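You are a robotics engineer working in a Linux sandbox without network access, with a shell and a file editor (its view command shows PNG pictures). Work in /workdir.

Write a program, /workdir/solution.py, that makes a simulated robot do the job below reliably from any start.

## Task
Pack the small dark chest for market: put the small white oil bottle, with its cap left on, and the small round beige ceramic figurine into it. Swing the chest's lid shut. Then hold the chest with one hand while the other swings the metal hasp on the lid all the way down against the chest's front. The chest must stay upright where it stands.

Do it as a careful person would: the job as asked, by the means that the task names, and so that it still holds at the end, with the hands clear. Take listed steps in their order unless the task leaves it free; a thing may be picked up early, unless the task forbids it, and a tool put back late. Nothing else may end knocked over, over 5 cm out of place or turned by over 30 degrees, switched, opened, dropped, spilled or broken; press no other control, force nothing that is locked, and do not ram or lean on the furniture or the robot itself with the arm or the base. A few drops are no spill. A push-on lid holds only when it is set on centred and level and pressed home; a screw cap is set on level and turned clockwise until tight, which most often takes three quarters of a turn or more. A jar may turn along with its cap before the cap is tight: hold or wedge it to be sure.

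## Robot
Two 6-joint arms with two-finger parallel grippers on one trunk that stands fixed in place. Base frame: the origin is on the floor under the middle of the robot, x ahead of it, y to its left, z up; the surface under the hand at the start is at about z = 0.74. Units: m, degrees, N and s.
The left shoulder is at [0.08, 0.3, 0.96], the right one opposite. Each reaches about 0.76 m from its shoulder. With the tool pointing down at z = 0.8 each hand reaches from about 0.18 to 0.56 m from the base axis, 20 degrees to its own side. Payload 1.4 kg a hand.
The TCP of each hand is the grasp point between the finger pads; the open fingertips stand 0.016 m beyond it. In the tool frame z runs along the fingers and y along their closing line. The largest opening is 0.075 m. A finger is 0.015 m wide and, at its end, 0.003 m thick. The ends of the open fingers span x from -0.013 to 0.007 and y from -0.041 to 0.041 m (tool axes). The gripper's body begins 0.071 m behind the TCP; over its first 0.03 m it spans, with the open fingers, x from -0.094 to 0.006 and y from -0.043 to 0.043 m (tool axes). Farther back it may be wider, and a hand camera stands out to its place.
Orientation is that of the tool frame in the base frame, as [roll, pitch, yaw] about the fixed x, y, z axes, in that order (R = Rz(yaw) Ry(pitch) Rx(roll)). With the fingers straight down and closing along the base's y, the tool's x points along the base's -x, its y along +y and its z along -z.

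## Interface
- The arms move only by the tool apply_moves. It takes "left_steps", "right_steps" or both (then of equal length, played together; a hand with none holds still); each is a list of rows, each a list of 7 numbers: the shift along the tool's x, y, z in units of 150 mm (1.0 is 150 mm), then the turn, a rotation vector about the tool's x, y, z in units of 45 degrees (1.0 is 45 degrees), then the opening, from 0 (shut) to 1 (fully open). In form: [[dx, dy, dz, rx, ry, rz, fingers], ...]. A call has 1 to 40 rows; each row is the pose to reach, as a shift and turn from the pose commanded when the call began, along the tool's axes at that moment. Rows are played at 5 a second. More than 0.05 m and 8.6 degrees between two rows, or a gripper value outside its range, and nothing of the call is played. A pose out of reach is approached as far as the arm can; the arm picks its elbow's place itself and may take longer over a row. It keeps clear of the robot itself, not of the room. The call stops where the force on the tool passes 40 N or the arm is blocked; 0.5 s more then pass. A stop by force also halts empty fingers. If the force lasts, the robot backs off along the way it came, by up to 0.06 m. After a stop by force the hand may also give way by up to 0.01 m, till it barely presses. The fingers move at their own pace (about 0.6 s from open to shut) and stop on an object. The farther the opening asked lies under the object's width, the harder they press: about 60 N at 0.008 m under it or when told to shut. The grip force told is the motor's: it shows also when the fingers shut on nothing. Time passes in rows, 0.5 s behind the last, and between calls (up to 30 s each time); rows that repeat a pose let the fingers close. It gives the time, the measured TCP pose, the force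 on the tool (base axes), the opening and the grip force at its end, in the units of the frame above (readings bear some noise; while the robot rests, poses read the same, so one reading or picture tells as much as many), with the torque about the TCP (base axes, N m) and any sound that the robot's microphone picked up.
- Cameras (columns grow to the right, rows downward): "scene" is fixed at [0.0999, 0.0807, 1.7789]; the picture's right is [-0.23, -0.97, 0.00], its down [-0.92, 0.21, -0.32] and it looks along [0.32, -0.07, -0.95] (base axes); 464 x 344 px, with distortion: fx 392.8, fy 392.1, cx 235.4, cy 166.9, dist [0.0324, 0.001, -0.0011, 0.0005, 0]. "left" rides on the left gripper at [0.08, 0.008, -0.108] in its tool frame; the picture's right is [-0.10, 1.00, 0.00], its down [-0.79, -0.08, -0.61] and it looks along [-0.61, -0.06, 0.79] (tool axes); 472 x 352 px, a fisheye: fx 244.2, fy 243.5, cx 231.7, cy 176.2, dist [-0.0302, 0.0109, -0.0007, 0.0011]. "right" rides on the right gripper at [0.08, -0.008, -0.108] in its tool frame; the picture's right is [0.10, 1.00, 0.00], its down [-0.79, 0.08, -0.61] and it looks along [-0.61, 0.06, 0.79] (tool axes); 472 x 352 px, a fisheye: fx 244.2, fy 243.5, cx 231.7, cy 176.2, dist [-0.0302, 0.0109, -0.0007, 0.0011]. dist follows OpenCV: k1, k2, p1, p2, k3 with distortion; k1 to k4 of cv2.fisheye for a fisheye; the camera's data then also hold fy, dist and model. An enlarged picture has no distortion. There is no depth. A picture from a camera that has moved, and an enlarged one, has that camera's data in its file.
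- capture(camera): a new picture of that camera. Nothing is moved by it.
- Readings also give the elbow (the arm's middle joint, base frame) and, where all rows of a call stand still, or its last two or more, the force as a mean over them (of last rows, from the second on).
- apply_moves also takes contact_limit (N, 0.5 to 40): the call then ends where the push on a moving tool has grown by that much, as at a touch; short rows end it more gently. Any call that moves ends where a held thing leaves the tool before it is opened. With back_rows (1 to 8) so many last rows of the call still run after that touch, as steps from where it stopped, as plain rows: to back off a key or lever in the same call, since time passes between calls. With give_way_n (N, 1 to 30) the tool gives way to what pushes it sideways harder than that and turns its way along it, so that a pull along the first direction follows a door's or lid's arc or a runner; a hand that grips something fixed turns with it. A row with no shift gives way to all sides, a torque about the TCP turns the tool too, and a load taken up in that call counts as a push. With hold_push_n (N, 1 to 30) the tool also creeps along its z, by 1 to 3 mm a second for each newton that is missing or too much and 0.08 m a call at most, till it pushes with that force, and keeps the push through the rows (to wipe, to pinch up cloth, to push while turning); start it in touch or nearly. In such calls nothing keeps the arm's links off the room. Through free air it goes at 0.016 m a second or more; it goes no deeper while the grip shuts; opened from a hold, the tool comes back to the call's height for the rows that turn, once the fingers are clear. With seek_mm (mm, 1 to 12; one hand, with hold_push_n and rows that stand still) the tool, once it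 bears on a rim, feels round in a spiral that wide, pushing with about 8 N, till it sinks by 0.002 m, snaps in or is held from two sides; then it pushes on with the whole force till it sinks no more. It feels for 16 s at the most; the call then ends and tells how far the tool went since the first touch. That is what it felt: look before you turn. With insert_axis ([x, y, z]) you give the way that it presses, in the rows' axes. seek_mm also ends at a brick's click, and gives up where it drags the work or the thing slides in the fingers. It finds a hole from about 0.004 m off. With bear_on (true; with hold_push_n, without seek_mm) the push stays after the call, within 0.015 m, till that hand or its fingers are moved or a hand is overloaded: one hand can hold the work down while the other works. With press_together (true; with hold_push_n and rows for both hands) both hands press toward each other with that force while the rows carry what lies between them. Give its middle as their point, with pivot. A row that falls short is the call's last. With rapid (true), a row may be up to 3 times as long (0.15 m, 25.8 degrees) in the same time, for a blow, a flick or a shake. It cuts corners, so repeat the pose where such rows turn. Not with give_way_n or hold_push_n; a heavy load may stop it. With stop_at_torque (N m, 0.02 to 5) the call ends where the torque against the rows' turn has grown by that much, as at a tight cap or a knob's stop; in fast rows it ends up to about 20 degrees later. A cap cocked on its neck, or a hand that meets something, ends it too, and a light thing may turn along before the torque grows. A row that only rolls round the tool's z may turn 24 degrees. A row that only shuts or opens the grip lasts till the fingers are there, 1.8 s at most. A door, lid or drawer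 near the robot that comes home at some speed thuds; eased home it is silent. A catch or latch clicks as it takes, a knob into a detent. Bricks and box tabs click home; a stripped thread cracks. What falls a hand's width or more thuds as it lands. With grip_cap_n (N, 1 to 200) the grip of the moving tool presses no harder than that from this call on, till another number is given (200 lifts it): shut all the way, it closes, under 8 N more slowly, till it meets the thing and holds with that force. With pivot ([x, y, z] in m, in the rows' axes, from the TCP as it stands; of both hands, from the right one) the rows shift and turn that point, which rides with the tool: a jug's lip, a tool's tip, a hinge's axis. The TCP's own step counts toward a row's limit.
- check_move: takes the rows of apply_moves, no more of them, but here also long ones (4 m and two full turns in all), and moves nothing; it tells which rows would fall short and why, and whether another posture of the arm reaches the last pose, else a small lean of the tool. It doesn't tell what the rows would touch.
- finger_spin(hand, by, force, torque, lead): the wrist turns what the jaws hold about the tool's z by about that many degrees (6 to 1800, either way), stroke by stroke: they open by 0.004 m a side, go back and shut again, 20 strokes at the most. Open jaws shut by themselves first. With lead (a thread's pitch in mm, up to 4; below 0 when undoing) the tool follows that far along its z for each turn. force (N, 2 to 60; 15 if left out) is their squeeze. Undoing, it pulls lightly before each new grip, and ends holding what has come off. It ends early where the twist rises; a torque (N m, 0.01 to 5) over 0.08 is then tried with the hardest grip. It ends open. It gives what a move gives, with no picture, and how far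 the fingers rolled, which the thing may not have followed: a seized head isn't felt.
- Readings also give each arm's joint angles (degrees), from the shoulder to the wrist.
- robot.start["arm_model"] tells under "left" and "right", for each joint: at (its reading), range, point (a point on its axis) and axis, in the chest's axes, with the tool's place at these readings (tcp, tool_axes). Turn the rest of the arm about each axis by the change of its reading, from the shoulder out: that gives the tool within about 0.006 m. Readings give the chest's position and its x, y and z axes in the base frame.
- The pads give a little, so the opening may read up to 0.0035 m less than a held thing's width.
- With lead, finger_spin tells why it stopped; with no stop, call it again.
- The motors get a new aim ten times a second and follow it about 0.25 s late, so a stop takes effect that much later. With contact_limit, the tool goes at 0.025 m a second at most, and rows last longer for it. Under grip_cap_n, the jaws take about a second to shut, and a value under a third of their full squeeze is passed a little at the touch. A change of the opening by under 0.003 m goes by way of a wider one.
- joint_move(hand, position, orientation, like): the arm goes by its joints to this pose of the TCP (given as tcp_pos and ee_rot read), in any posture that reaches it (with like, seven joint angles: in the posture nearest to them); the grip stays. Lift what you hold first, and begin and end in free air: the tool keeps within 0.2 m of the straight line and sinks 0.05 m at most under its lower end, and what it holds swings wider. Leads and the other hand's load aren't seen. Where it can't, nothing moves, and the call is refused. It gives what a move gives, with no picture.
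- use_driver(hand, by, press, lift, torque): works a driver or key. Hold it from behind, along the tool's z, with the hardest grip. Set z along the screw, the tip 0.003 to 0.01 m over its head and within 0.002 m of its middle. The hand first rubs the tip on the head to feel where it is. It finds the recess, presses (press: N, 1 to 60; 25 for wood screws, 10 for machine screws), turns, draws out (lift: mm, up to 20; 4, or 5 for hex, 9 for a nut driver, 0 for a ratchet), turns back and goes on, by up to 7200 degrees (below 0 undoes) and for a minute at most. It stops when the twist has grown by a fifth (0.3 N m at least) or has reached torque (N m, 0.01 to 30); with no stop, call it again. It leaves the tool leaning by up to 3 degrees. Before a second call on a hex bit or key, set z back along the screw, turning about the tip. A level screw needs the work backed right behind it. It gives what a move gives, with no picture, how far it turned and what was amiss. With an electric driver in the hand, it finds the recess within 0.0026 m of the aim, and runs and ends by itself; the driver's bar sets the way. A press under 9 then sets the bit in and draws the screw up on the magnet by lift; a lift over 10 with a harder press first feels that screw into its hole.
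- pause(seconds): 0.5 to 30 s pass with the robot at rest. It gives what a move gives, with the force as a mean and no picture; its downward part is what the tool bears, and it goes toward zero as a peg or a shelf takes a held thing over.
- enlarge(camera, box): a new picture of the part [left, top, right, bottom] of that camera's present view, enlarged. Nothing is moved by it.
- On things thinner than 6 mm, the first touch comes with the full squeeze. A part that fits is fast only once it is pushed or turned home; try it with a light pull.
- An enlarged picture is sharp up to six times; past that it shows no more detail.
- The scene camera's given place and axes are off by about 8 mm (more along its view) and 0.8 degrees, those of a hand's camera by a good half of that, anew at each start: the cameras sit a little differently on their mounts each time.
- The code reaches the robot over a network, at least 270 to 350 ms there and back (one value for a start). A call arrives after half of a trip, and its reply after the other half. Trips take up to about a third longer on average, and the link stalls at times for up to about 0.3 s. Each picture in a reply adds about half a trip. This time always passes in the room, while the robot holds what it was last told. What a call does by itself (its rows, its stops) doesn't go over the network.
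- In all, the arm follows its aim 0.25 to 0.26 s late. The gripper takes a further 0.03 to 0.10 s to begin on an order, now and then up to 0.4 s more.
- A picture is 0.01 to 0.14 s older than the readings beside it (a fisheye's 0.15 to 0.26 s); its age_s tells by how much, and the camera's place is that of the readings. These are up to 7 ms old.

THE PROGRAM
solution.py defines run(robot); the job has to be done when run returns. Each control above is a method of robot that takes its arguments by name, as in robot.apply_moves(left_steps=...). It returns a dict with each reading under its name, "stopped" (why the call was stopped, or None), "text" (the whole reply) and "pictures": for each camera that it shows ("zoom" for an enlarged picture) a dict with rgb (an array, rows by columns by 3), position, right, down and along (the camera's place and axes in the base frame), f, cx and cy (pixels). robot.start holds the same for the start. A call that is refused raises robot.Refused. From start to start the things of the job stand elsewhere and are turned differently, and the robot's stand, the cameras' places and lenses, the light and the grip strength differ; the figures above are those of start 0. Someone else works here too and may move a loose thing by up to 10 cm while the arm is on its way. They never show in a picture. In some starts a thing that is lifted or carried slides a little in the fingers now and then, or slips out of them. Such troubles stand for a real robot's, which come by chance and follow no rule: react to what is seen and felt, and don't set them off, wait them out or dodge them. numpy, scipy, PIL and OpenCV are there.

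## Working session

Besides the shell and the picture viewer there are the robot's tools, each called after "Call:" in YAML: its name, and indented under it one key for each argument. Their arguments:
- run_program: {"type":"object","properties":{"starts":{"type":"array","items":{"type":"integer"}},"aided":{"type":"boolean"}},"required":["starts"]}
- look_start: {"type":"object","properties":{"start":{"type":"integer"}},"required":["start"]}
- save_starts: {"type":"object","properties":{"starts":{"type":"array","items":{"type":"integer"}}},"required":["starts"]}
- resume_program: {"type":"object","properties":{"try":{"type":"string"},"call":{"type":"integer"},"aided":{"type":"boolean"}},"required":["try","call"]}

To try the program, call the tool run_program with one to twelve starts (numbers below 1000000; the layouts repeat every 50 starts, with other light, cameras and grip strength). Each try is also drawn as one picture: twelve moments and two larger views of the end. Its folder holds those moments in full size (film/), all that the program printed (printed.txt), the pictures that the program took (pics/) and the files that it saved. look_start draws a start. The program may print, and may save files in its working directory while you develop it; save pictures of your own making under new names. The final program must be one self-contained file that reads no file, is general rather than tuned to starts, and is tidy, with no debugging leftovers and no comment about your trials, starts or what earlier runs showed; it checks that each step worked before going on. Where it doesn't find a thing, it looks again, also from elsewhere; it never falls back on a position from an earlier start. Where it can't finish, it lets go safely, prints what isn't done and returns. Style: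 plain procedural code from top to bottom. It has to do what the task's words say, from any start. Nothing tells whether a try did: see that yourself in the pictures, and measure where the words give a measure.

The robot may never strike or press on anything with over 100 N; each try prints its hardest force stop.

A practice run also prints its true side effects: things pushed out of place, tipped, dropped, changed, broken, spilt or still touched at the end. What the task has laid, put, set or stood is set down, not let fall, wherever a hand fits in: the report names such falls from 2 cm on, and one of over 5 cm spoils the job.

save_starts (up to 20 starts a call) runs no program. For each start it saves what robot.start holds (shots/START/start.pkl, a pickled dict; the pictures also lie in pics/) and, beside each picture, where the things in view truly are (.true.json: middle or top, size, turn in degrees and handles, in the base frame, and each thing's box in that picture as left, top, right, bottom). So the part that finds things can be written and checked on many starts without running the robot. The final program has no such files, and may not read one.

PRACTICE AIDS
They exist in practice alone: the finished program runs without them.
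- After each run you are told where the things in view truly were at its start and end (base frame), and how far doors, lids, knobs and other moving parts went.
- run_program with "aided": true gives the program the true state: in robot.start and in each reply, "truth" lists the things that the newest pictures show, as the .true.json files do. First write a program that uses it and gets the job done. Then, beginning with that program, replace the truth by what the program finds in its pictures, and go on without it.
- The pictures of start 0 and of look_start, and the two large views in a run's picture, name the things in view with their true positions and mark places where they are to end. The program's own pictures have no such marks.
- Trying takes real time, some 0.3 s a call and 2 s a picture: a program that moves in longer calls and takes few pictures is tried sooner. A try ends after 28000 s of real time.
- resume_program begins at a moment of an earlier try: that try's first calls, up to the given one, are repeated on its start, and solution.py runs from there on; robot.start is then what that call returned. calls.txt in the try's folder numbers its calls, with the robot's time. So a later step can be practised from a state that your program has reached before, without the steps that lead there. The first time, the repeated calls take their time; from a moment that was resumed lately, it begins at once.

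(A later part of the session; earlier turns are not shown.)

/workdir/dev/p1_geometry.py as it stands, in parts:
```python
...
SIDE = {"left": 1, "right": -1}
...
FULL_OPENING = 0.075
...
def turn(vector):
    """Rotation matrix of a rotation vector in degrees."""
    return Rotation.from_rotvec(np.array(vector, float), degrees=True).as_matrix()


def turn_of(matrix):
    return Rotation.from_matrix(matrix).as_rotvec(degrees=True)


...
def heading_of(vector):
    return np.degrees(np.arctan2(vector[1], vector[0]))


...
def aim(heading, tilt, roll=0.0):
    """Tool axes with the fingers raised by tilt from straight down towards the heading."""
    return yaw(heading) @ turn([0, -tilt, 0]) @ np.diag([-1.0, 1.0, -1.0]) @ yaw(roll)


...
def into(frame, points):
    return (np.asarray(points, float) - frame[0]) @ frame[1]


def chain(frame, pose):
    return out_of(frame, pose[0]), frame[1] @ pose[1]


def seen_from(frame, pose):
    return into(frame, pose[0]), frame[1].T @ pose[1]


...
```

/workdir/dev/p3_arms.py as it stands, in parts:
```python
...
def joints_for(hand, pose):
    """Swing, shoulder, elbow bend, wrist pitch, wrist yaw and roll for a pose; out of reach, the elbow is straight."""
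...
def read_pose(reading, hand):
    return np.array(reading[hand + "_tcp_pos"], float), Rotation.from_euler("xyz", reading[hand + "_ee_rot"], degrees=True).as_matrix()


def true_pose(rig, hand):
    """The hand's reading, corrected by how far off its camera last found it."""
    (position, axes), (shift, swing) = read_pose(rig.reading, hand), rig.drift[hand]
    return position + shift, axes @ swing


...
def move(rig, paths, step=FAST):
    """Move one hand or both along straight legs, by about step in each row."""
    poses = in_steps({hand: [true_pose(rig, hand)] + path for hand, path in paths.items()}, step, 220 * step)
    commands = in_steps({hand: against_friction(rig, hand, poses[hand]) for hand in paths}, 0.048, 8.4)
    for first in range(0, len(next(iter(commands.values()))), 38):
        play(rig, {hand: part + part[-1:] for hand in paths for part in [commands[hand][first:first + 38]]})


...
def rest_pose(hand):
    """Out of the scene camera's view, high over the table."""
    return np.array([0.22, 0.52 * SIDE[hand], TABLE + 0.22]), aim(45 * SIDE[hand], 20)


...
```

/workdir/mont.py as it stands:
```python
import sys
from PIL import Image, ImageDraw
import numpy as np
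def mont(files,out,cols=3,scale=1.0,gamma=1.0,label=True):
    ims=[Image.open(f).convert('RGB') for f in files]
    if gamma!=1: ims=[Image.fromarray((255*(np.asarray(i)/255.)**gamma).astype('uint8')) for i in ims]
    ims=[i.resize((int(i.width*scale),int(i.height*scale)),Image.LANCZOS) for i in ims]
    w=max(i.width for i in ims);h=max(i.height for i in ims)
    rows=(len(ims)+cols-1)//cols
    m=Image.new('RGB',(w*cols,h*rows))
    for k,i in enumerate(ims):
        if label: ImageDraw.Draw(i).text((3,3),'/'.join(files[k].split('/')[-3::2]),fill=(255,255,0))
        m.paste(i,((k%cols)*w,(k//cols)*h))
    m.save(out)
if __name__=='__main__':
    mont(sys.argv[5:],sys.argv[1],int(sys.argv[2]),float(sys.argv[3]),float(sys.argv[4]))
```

View /workdir/runs/012_start0/film.png

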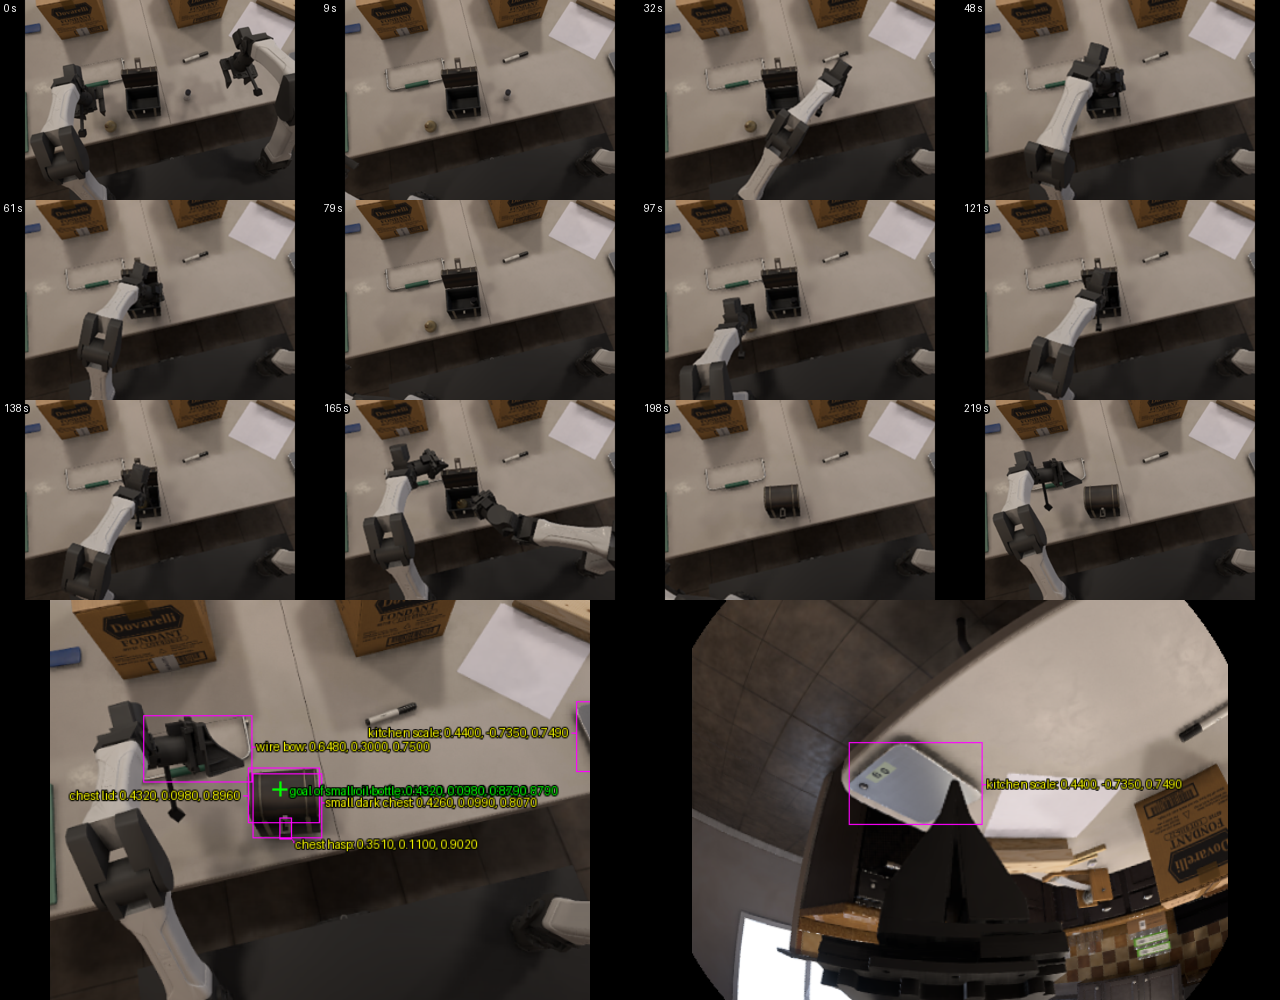

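```bash
cd /workdir/runs/012_start0; python3 ../../mont.py /tmp/m.png 4 0.8 1 v008.jpg v009.jpg v015.jpg v022.jpg v024.jpg v025.jpg v027.jpg v029.jpg v032.jpg v034.jpg v036.jpg v039.jpg; python3 ../../mont.py /tmp/m2.png 4 0.8 1 v051.jpg v055.jpg v057.jpg v058.jpg v064.jpg v072.jpg v075.jpg v080.jpg v082.jpg v085.jpg v091.jpg v096.jpg
```

```text
(no output)
```

View /tmp/m.png

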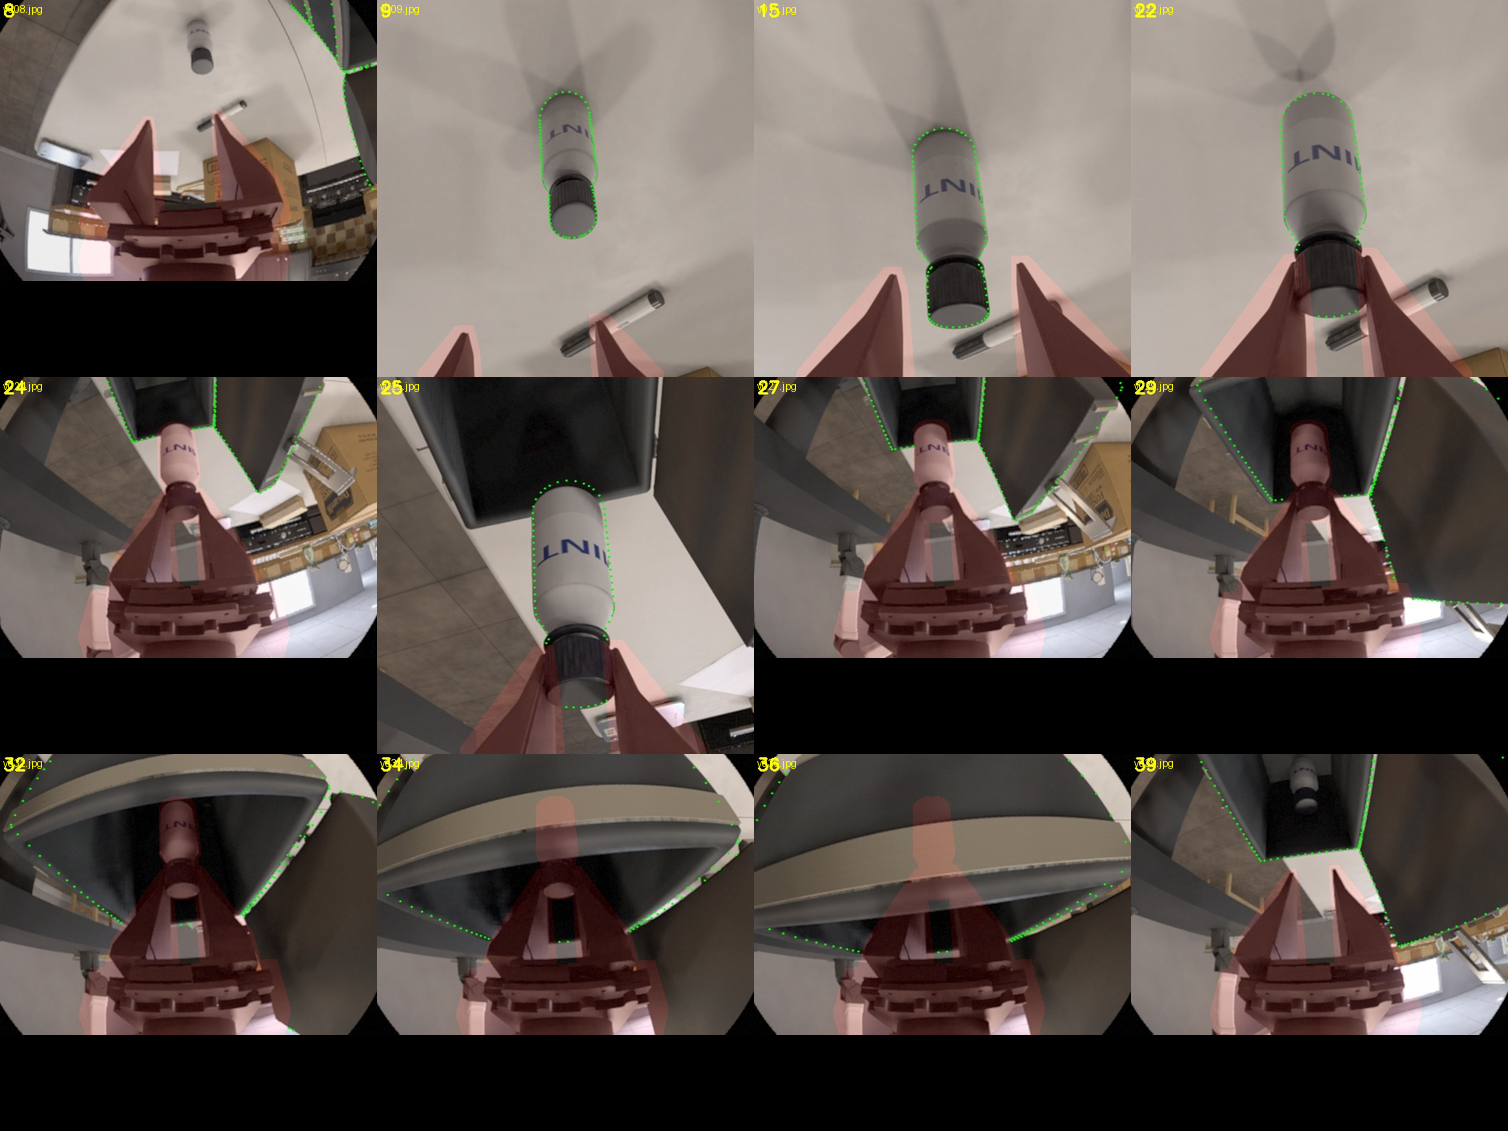

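View /tmp/m2.png

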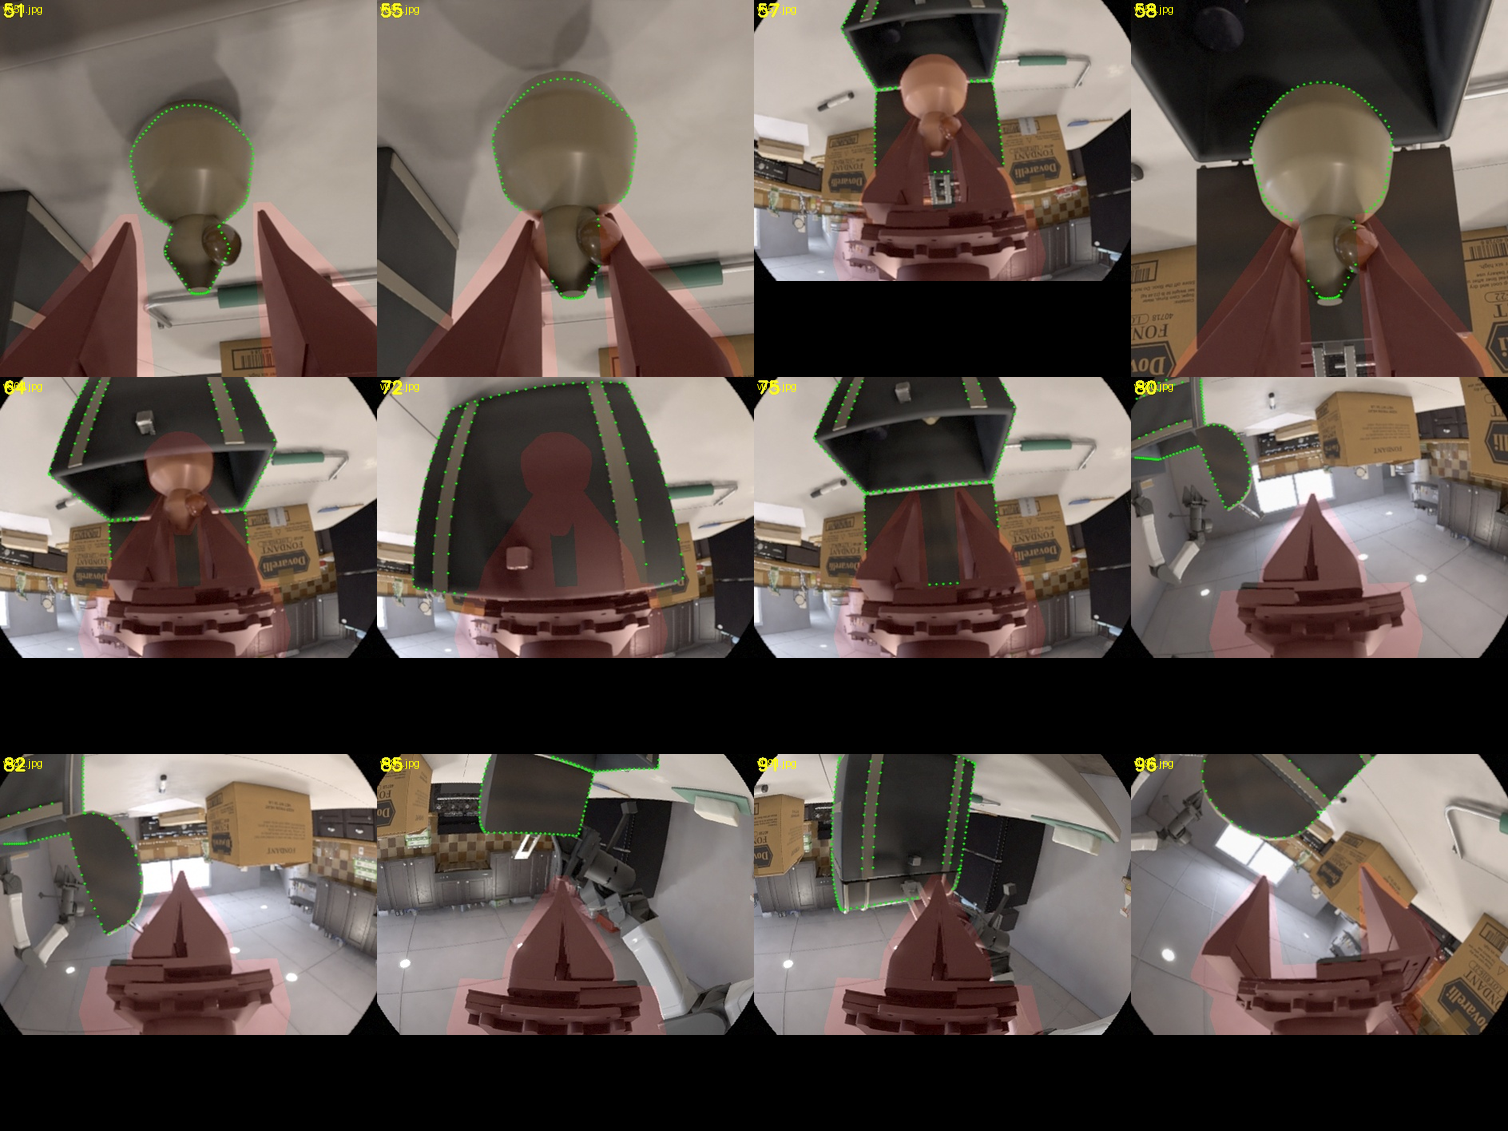

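```bash
cd /workdir; cat > lg.py <<'EOF'
from v1 import *
def load(d):
    L=[]
    with open(d+'/log.pkl','rb') as f:
        while True:
            try: L.append(pickle.load(f))
            except EOFError: return L
def rigs(L):
    "yield (n,name,k,r,rig) with rig as it was at the call"
    reading=L[0][3]
    for n,name,k,r,st in L:
        if 'left_tcp_pos' in r: reading=r
        if st is not None: yield n,name,k,r,SimpleNamespace(reading=reading,**st)
def ht(C,R): z=C[1].T@R[:,2]; return '%4.0f/%3.0f'%(heading_of(z),np.degrees(np.arccos(-z[2])))
if __name__=='__main__':
    L=load(sys.argv[1]); a,b=int(sys.argv[2]),int(sys.argv[3])
    for n,name,k,r,rig in rigs(L):
        if a<=n<=b and name=='apply_moves':
            for h in SIDE:
                if h+'_steps' in k:
                    P=true_pose(rig,h); print(n,h,len(k[h+'_steps']),'t',r['time'],(into(rig.chest,P[0])*1000).round(1),ht(rig.chest,P[1]),'F',r[h+'_wrist_force'],'o',r[h+'_opening'],joints_for(h,read_pose(r,h)).round())
                    if len(sys.argv)>4:
                        for row in k[h+'_steps']:
                            Q=chain(rig.command[h],(np.array(row[:3])*.15,turn(np.array(row[3:6])*45))); print('     ',(into(rig.chest,Q[0]+rig.drift[h][0])*1000).round(1),ht(rig.chest,Q[1]@rig.drift[h][1]))
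EOF
python3 lg.py runs/012_start0 78 99; python3 lg.py runs/012_start0 93 93 1
```

```text
79 left 29 t 153.5 [130.2 157.8 228.6]  -65/ 70 F [-6.2, -1.3, -0.4] o 0.0 [  8.  40.  58.  51. -65.  56.]
81 left 4 t 156.1 [129.2  97.4 199.5]  -65/ 70 F [1.6, 1.4, 0.3] o 0.0 [ -0.  40.  65.  40. -61.  46.]
83 left 4 t 158.6 [120.9  57.9 203. ]  -65/ 70 F [4.5, 1.0, -0.7] o 0.0 [ -5.  35.  73.  29. -58.  39.]
84 right 25 t 164.9 [-43.5 -38.  275. ]   35/ 75 F [-2.3, -3.7, -0.3] o 0.0 [ 58.   3. 110.  -6. -29.   9.]
86 right 6 t 167.7 [ 15.2  -7.1 276.6]   35/ 75 F [-3.9, -2.6, -0.8] o 0.0 [ 53.  18.  93.  -6. -26.   7.]
87 left 26 t 173.8 [ 38.6  59.4 223.9]  -65/ 70 F [4.4, -0.6, 0.4] o 0.0 [ -4.  17.  96.  26. -58.  40.]
87 right 26 t 173.8 [-42.1  -7.2 251.2]   35/ 74 F [2.4, 3.3, -0.5] o 0.0 [ 61.  15. 102. -10. -33.  10.]
88 left 5 t 175.7 [ 58.3 158.6 244.9]  -65/ 70 F [-3.0, -2.6, -0.5] o 0.0 [ 10.  27.  73.  60. -65.  65.]
89 right 33 t 183.2 [-106.    -6.8  140.8]   35/ 75 F [0.7, 1.8, 2.5] o 0.0 [ 70.  28. 116. -35. -42.  14.]
90 right 3 t 184.2 [-121.   -18.9  132.8]   35/ 74 F [2.2, 3.0, -2.5] o 0.0 [ 72.  27. 119. -36. -44.  14.]
92 left 26 t 191.2 [-245.8  405.2  218.8]   53/ 20 F [-0.9, -1.3, -2.3] o 0.0 [ 52.  -3. 100.  67.  -1.   3.]
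93 right 29 t 197.9 [ -88.1 -603.4  221.8]  -39/ 20 F [-1.6, 2.1, -2.9] o 0.0 [-42.  -8. 100.  67.  -2.   5.]
95 left 25 t 204.9 [ 62.9 103.  186.3]  -70/ 70 F [0.0, 0.9, 1.3] o 0.0751 [  4.  46.  59.  63. -67.  25.]
97 left 25 t 211.7 [-263.7  393.4  218.8]   55/ 20 F [-0.7, -2.8, -0.8] o 0.0751 [ 52.  -3. 100.  67.  -1.   3.]
98 left 25 t 218.2 [ 63.2 102.9 187.3]  -70/ 70 F [-1.1, 0.7, 1.7] o 0.0751 [  4.  45.  60.  63. -67.  24.]
93 right 29 t 197.9 [ -88.1 -603.4  221.8]  -39/ 20 F [-1.6, 2.1, -2.9] o 0.0 [-42.  -8. 100.  67.  -2.   5.]
      [-128.9  -12.1  165.7]   34/ 77
      [-129.   -12.8  188.6]   34/ 77
      [-129.1  -13.5  211.5]   34/ 77
      [-129.3  -14.3  234.3]   34/ 77
      [-129.3  -14.3  234.3]   34/ 77
      [-120.2  -51.9  227.3]   30/ 74
      [-120.2  -81.   226.9]   27/ 72
      [-120.3 -110.   226.4]   24/ 69
      [-121.3 -137.9  225.3]   22/ 67
      [-123.4 -164.8  223.6]   21/ 63
      [-123.5 -193.8  223.1]   18/ 61
      [-123.7 -222.8  222.5]   16/ 58
      [-123.8 -251.7  222.1]   13/ 56
      [-124.  -280.6  221.6]   10/ 53
      [-124.3 -310.5  221.1]    8/ 50
      [-124.  -338.8  222.2]    5/ 48
      [-122.4 -366.4  227. ]    2/ 46
      [-122.4 -395.4  226.9]   -1/ 43
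      [-121.9 -424.3  220.7]   -5/ 38
      [-121.8 -453.5  220.7]   -8/ 35
      [-121.6 -482.6  220.7]  -11/ 33
      [-121.5 -511.8  220.7]  -15/ 30
      [-121.3 -541.1  220.6]  -20/ 27
      [-122.2 -571.7  220.3]  -26/ 25
      [-122.4 -600.9  220.2]  -32/ 22
      [-122.5 -630.   220. ]  -39/ 20
      [-122.5 -630.   220. ]  -39/ 20
      [-122.5 -630.   220. ]  -39/ 20
      [-122.5 -630.   220. ]  -39/ 20
```

```bash
cd /workdir; python3 - <<'EOF'
from lg import *
L=load('runs/012_start0')
for n in (89,90,92,93): print(n,L[n][3]['text'],'\n')
print(L[0][3].keys()); print(L[0][3]['text'][:3000])
EOF
```

```text
89 time: 183.2
left_tcp_pos: [0.5091, 0.2405, 0.9771]
left_ee_rot: [-172.0, 66.4, 117.4]
left_wrist_force: [-3.4, -2.0, 0.0]
left_wrist_torque: [0.04, 0.0, 0.07]
left_opening: 0.0
left_finger_force: 46.0
left_joint angles: [-9.7, 27.2, 0.0, 86.2, 46.8, 24.9, -64.8]
left_elbow: [0.1973, 0.3242, 1.1934]
right_tcp_pos: [0.3196, 0.1097, 0.8857]
right_ee_rot: [175.8, 76.6, -158.1]
right_wrist_force: [0.7, 1.8, 2.5]
right_wrist_torque: [-0.11, 0.04, 0.06]
right_opening: 0.0
right_finger_force: 46.7
right_joint angles: [70.1, 28.0, 0.0, 129.4, -49.2, 132.4, 13.5]
right_elbow: [0.1086, -0.1678, 1.1926]
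right joints allow a turn about the tool's z of: [30.0, -130.0]
chest position: [-0.0001, 0.0, 0.9602]
chest axes: [[1.0, 0.0, 0.0], [0.0, 1.0, 0.0], [0.0, 0.0, 1.0]]
heard: thud 

90 time: 184.2
left_tcp_pos: [0.5092, 0.2405, 0.9771]
left_ee_rot: [-172.0, 66.4, 117.4]
left_wrist_force: [-3.5, -2.4, -0.4]
left_wrist_torque: [0.04, 0.01, 0.07]
left_opening: 0.0
left_finger_force: 45.8
left_joint angles: [-9.7, 27.2, 0.0, 86.2, 46.8, 24.9, -64.8]
left_elbow: [0.1984, 0.3248, 1.1964]
right_tcp_pos: [0.3032, 0.0995, 0.8777]
right_ee_rot: [179.0, 75.9, -154.7]
right_wrist_force: [2.2, 3.0, -2.5]
right_wrist_torque: [-0.07, 0.04, 0.07]
right_opening: 0.0
right_finger_force: 45.9
right_joint angles: [72.0, 27.0, 0.0, 133.0, -50.2, 133.8, 14.2]
right_elbow: [0.1025, -0.1659, 1.1958]
right hand out of reach, approached as far as the arm can: row 1 (row 1: the arm would meet the robot's body; short by 0.013 m and 0.0 degrees)
right joints allow a turn about the tool's z of: [0.0, -130.0]
chest position: [-0.0001, 0.0, 0.9602]
chest axes: [[1.0, 0.0, 0.0], [0.0, 1.0, 0.0], [0.0, 0.0, 1.0]] 

92 time: 191.2
left_tcp_pos: [0.2362, 0.5216, 0.9508]
left_ee_rot: [-179.4, 16.5, -131.2]
left_wrist_force: [-0.9, -1.3, -2.3]
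left_mean force: [-1.78, -2.79, -1.91]
left_wrist_torque: [0.0, -0.04, -0.02]
left_opening: 0.0
left_finger_force: 46.4
left_joint angles: [-51.9, -2.9, 0.0, 113.5, 52.9, 88.5, -3.1]
left_elbow: [0.0644, 0.3045, 1.2218]
right_tcp_pos: [0.303, 0.0995, 0.8779]
right_ee_rot: [178.9, 75.9, -154.8]
right_wrist_force: [1.4, 3.4, -3.5]
right_mean force: [1.47, 2.7, -2.75]
right_wrist_torque: [-0.12, 0.02, 0.07]
right_opening: 0.0
right_finger_force: 46.0
right_joint angles: [72.0, 26.9, 0.0, 133.0, -50.3, 133.8, 14.2]
right_elbow: [0.1025, -0.1659, 1.1958]
left joints allow a turn about the tool's z of: [120.0, -130.0]
chest position: [-0.0001, 0.0, 0.9602]
chest axes: [[1.0, 0.0, 0.0], [0.0, 1.0, 0.0], [0.0, 0.0, 1.0]] 

93 time: 197.9
left_tcp_pos: [0.2362, 0.5219, 0.9511]
left_ee_rot: [-179.4, 16.6, -131.2]
left_wrist_force: [-0.6, -1.9, -0.4]
left_mean force: [-1.47, -2.12, -1.41]
left_wrist_torque: [0.05, -0.05, -0.01]
left_opening: 0.0
left_finger_force: 46.2
left_joint angles: [-52.0, -2.9, 0.0, 113.4, 52.9, 88.5, -3.0]
left_elbow: [0.0644, 0.3045, 1.2218]
right_tcp_pos: [0.2678, -0.4868, 0.9706]
right_ee_rot: [-180.0, 20.6, 132.8]
right_wrist_force: [-1.6, 2.1, -2.9]
right_mean force: [-2.04, 2.51, -2.24]
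right_wrist_torque: [0.03, -0.05, -0.01]
right_opening: 0.0
right_finger_force: 46.1
right_joint angles: [-41.6, -7.7, 0.0, 113.9, 53.4, 92.0, 5.2]
right_elbow: [0.0483, -0.2899, 1.2221]
right joints allow a turn about the tool's z of: [120.0, -130.0]
chest position: [-0.0001, 0.0, 0.9602]
chest axes: [[1.0, 0.0, 0.0], [0.0, 1.0, 0.0], [0.0, 0.0, 1.0]]
heard: thud 

dict_keys(['stopped', 'text', 'time', 'left_tcp_pos', 'left_ee_rot', 'left_wrist_force', 'left_wrist_torque', 'left_opening', 'left_finger_force', 'left_joint angles', 'left_elbow', 'right_tcp_pos', 'right_ee_rot', 'right_wrist_force', 'right_wrist_torque', 'right_opening', 'right_finger_force', 'right_joint angles', 'right_elbow', 'chest position', 'chest axes', 'truth', 'pictures', 'arm_model'])
time: 0.0
left_tcp_pos: [0.3964, 0.3005, 0.8851]
left_ee_rot: [-179.7, -0.1, 179.9]
left_wrist_force: [-0.7, 1.0, 0.0]
left_wrist_torque: [-0.03, -0.02, -0.04]
left_opening: 0.075
left_finger_force: 0.1
left_joint angles: [-0.2, 26.8, 0.0, 93.3, 60.1, 89.7, -0.3]
left_elbow: [0.1989, 0.3016, 1.1951]
right_tcp_pos: [0.3975, -0.3005, 0.884]
right_ee_rot: [179.5, 0.1, -180.0]
right_wrist_force: [0.6, -0.2, 0.3]
right_wrist_torque: [0.01, 0.0, -0.03]
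right_opening: 0.0751
right_finger_force: 0.1
right_joint angles: [-0.3, 26.8, 0.0, 93.3, 59.8, 89.5, -0.2]
right_elbow: [0.2016, -0.3007, 1.1958]
chest position: [-0.0001, 0.0, 0.9602]
chest axes: [[1.0, 0.0, 0.0], [0.0, 1.0, 0.0], [0.0, 0.0, 1.0]]
```

```bash
cd /workdir; cat dev/p1_geometry.py dev/p3_arms.py > solution.py; cat >> solution.py <<'EOF'

import pickle
def note(*a): pass
def run(robot):
    h='right'; out=[]
    rig = SimpleNamespace(robot=robot, reading=robot.start, command={hand: read_pose(robot.start, hand) for hand in SIDE}, opening={hand: FULL_OPENING for hand in SIDE}, drift={hand: (np.zeros(3), np.eye(3)) for hand in SIDE})
    move(rig,{'left':[rest_pose('left')],'right':[(np.array([0.42,-0.2,1.06]),aim(20,50))]})
    for y in (-0.12,0.0,0.1,0.2):
        for z in (0.8,0.88,1.0):
            for hd,t in ((10,30),(10,60),(10,80),(35,50),(35,80),(60,30),(60,55),(60,80),(80,60)):
                xs=np.arange(0.42,0.1,-0.0085)
                P=[(np.array([x,y,z]),aim(hd,t)) for x in xs]
                rows=[[*s/0.15,*turn_of(a)/45,0.5] for s,a in (seen_from(rig.command[h],p) for p in P)]
                try: r=robot.check_move(right_steps=np.array(rows).tolist()); txt=r['text']
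                except robot.Refused as e: txt='REFUSED '+str(e)
                out.append((y,z,hd,t,xs,txt))
    pickle.dump(out,open('probe.pkl','wb'))
EOF
```

```text
(no output)
```

Call:
run_program:
  starts: [1]

```text
start 1: the program ran to its end; ended at 42 s after 109 calls; force stops 0; side effects: none; picture: runs/013_start1/film.png
truly, at the start (base frame, m): cream hen figurine middle [0.496, 0.332, 0.777], turned -31.0 degrees; small dark chest middle [0.423, 0.13, 0.807], turned -92.0 degrees; small oil bottle middle [0.482, -0.052, 0.781], turned -90.0 degrees; chest lid middle [0.507, 0.127, 0.922], turned to 100.0 degrees (shut 0.0, open 100.0); chest hasp middle [0.529, 0.127, 1.0], turned to 120.0 degrees (shut 0.0, open 120.0); front end fondant slice middle [0.46, 0.735, 0.784], turned -90.0 degrees; lid middle [0.482, -0.052, 0.818], turned -90.0 degrees; second fondant slice middle [0.5, 0.735, 0.784], turned -90.0 degrees; green plastic board middle [0.54, 0.735, 0.746], turned -90.0 degrees; marker pen middle [0.68, -0.152, 0.749], turned -82.0 degrees
truly, at the end (base frame, m): cream hen figurine middle [0.496, 0.332, 0.777], turned -31.0 degrees; small dark chest middle [0.423, 0.13, 0.807], turned -92.0 degrees; small oil bottle middle [0.482, -0.052, 0.781], turned -90.0 degrees; chest lid middle [0.507, 0.127, 0.922], turned to 100.0 degrees (shut 0.0, open 100.0); chest hasp middle [0.529, 0.127, 1.0], turned to 120.0 degrees (shut 0.0, open 120.0); lid middle [0.482, -0.052, 0.818], turned -90.0 degrees; front end fondant slice middle [0.46, 0.735, 0.784], turned -90.0 degrees; second fondant slice middle [0.5, 0.735, 0.784], turned -90.0 degrees; marker pen middle [0.68, -0.152, 0.749], turned -82.0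 degrees; third fondant slice middle [0.54, 0.735, 0.784], turned -90.0 degrees; green plastic board middle [0.54, 0.735, 0.746], turned -90.0 degrees
truly, parts that move: chest lid turns from 0 (shut) to 100 (open) degrees: 100 at the start, 100 to 100 on the way, 100 at the end; chest hasp turns from 0 (shut) to 120 (open) degrees: 120 at the start, 120 to 120 on the way, 120 at the end
```

```bash
cd /workdir; python3 - <<'EOF'
from v1 import *
import re
D=pickle.load(open('runs/013_start1/probe.pkl','rb'))
print(D[40][5][:1200]); print(D[60][5][:600])
EOF
```

```text
right hand would fall short: row 17, 18, 19, 20, 21, 22, 23, 24, 25, 26, 27, 28, 29, 30, 31, 32, 33, 34, 35, 36, 37, 38 (row 17: the arm would meet the robot's body; short by 0.004 m and 0.0 degrees; no clear posture reaches the last pose from here; it does with the tool turned by [-17.0, 25.0, 0.0] degrees about the base axes)
right hand would fall short: row 22, 23, 24, 25, 26, 27, 28, 29, 30, 31, 32, 33, 34, 35, 36, 37, 38 (row 22: the arm would meet the robot's body; short by 0.005 m and 0.0 degrees; no clear posture reaches the last pose from here)
```

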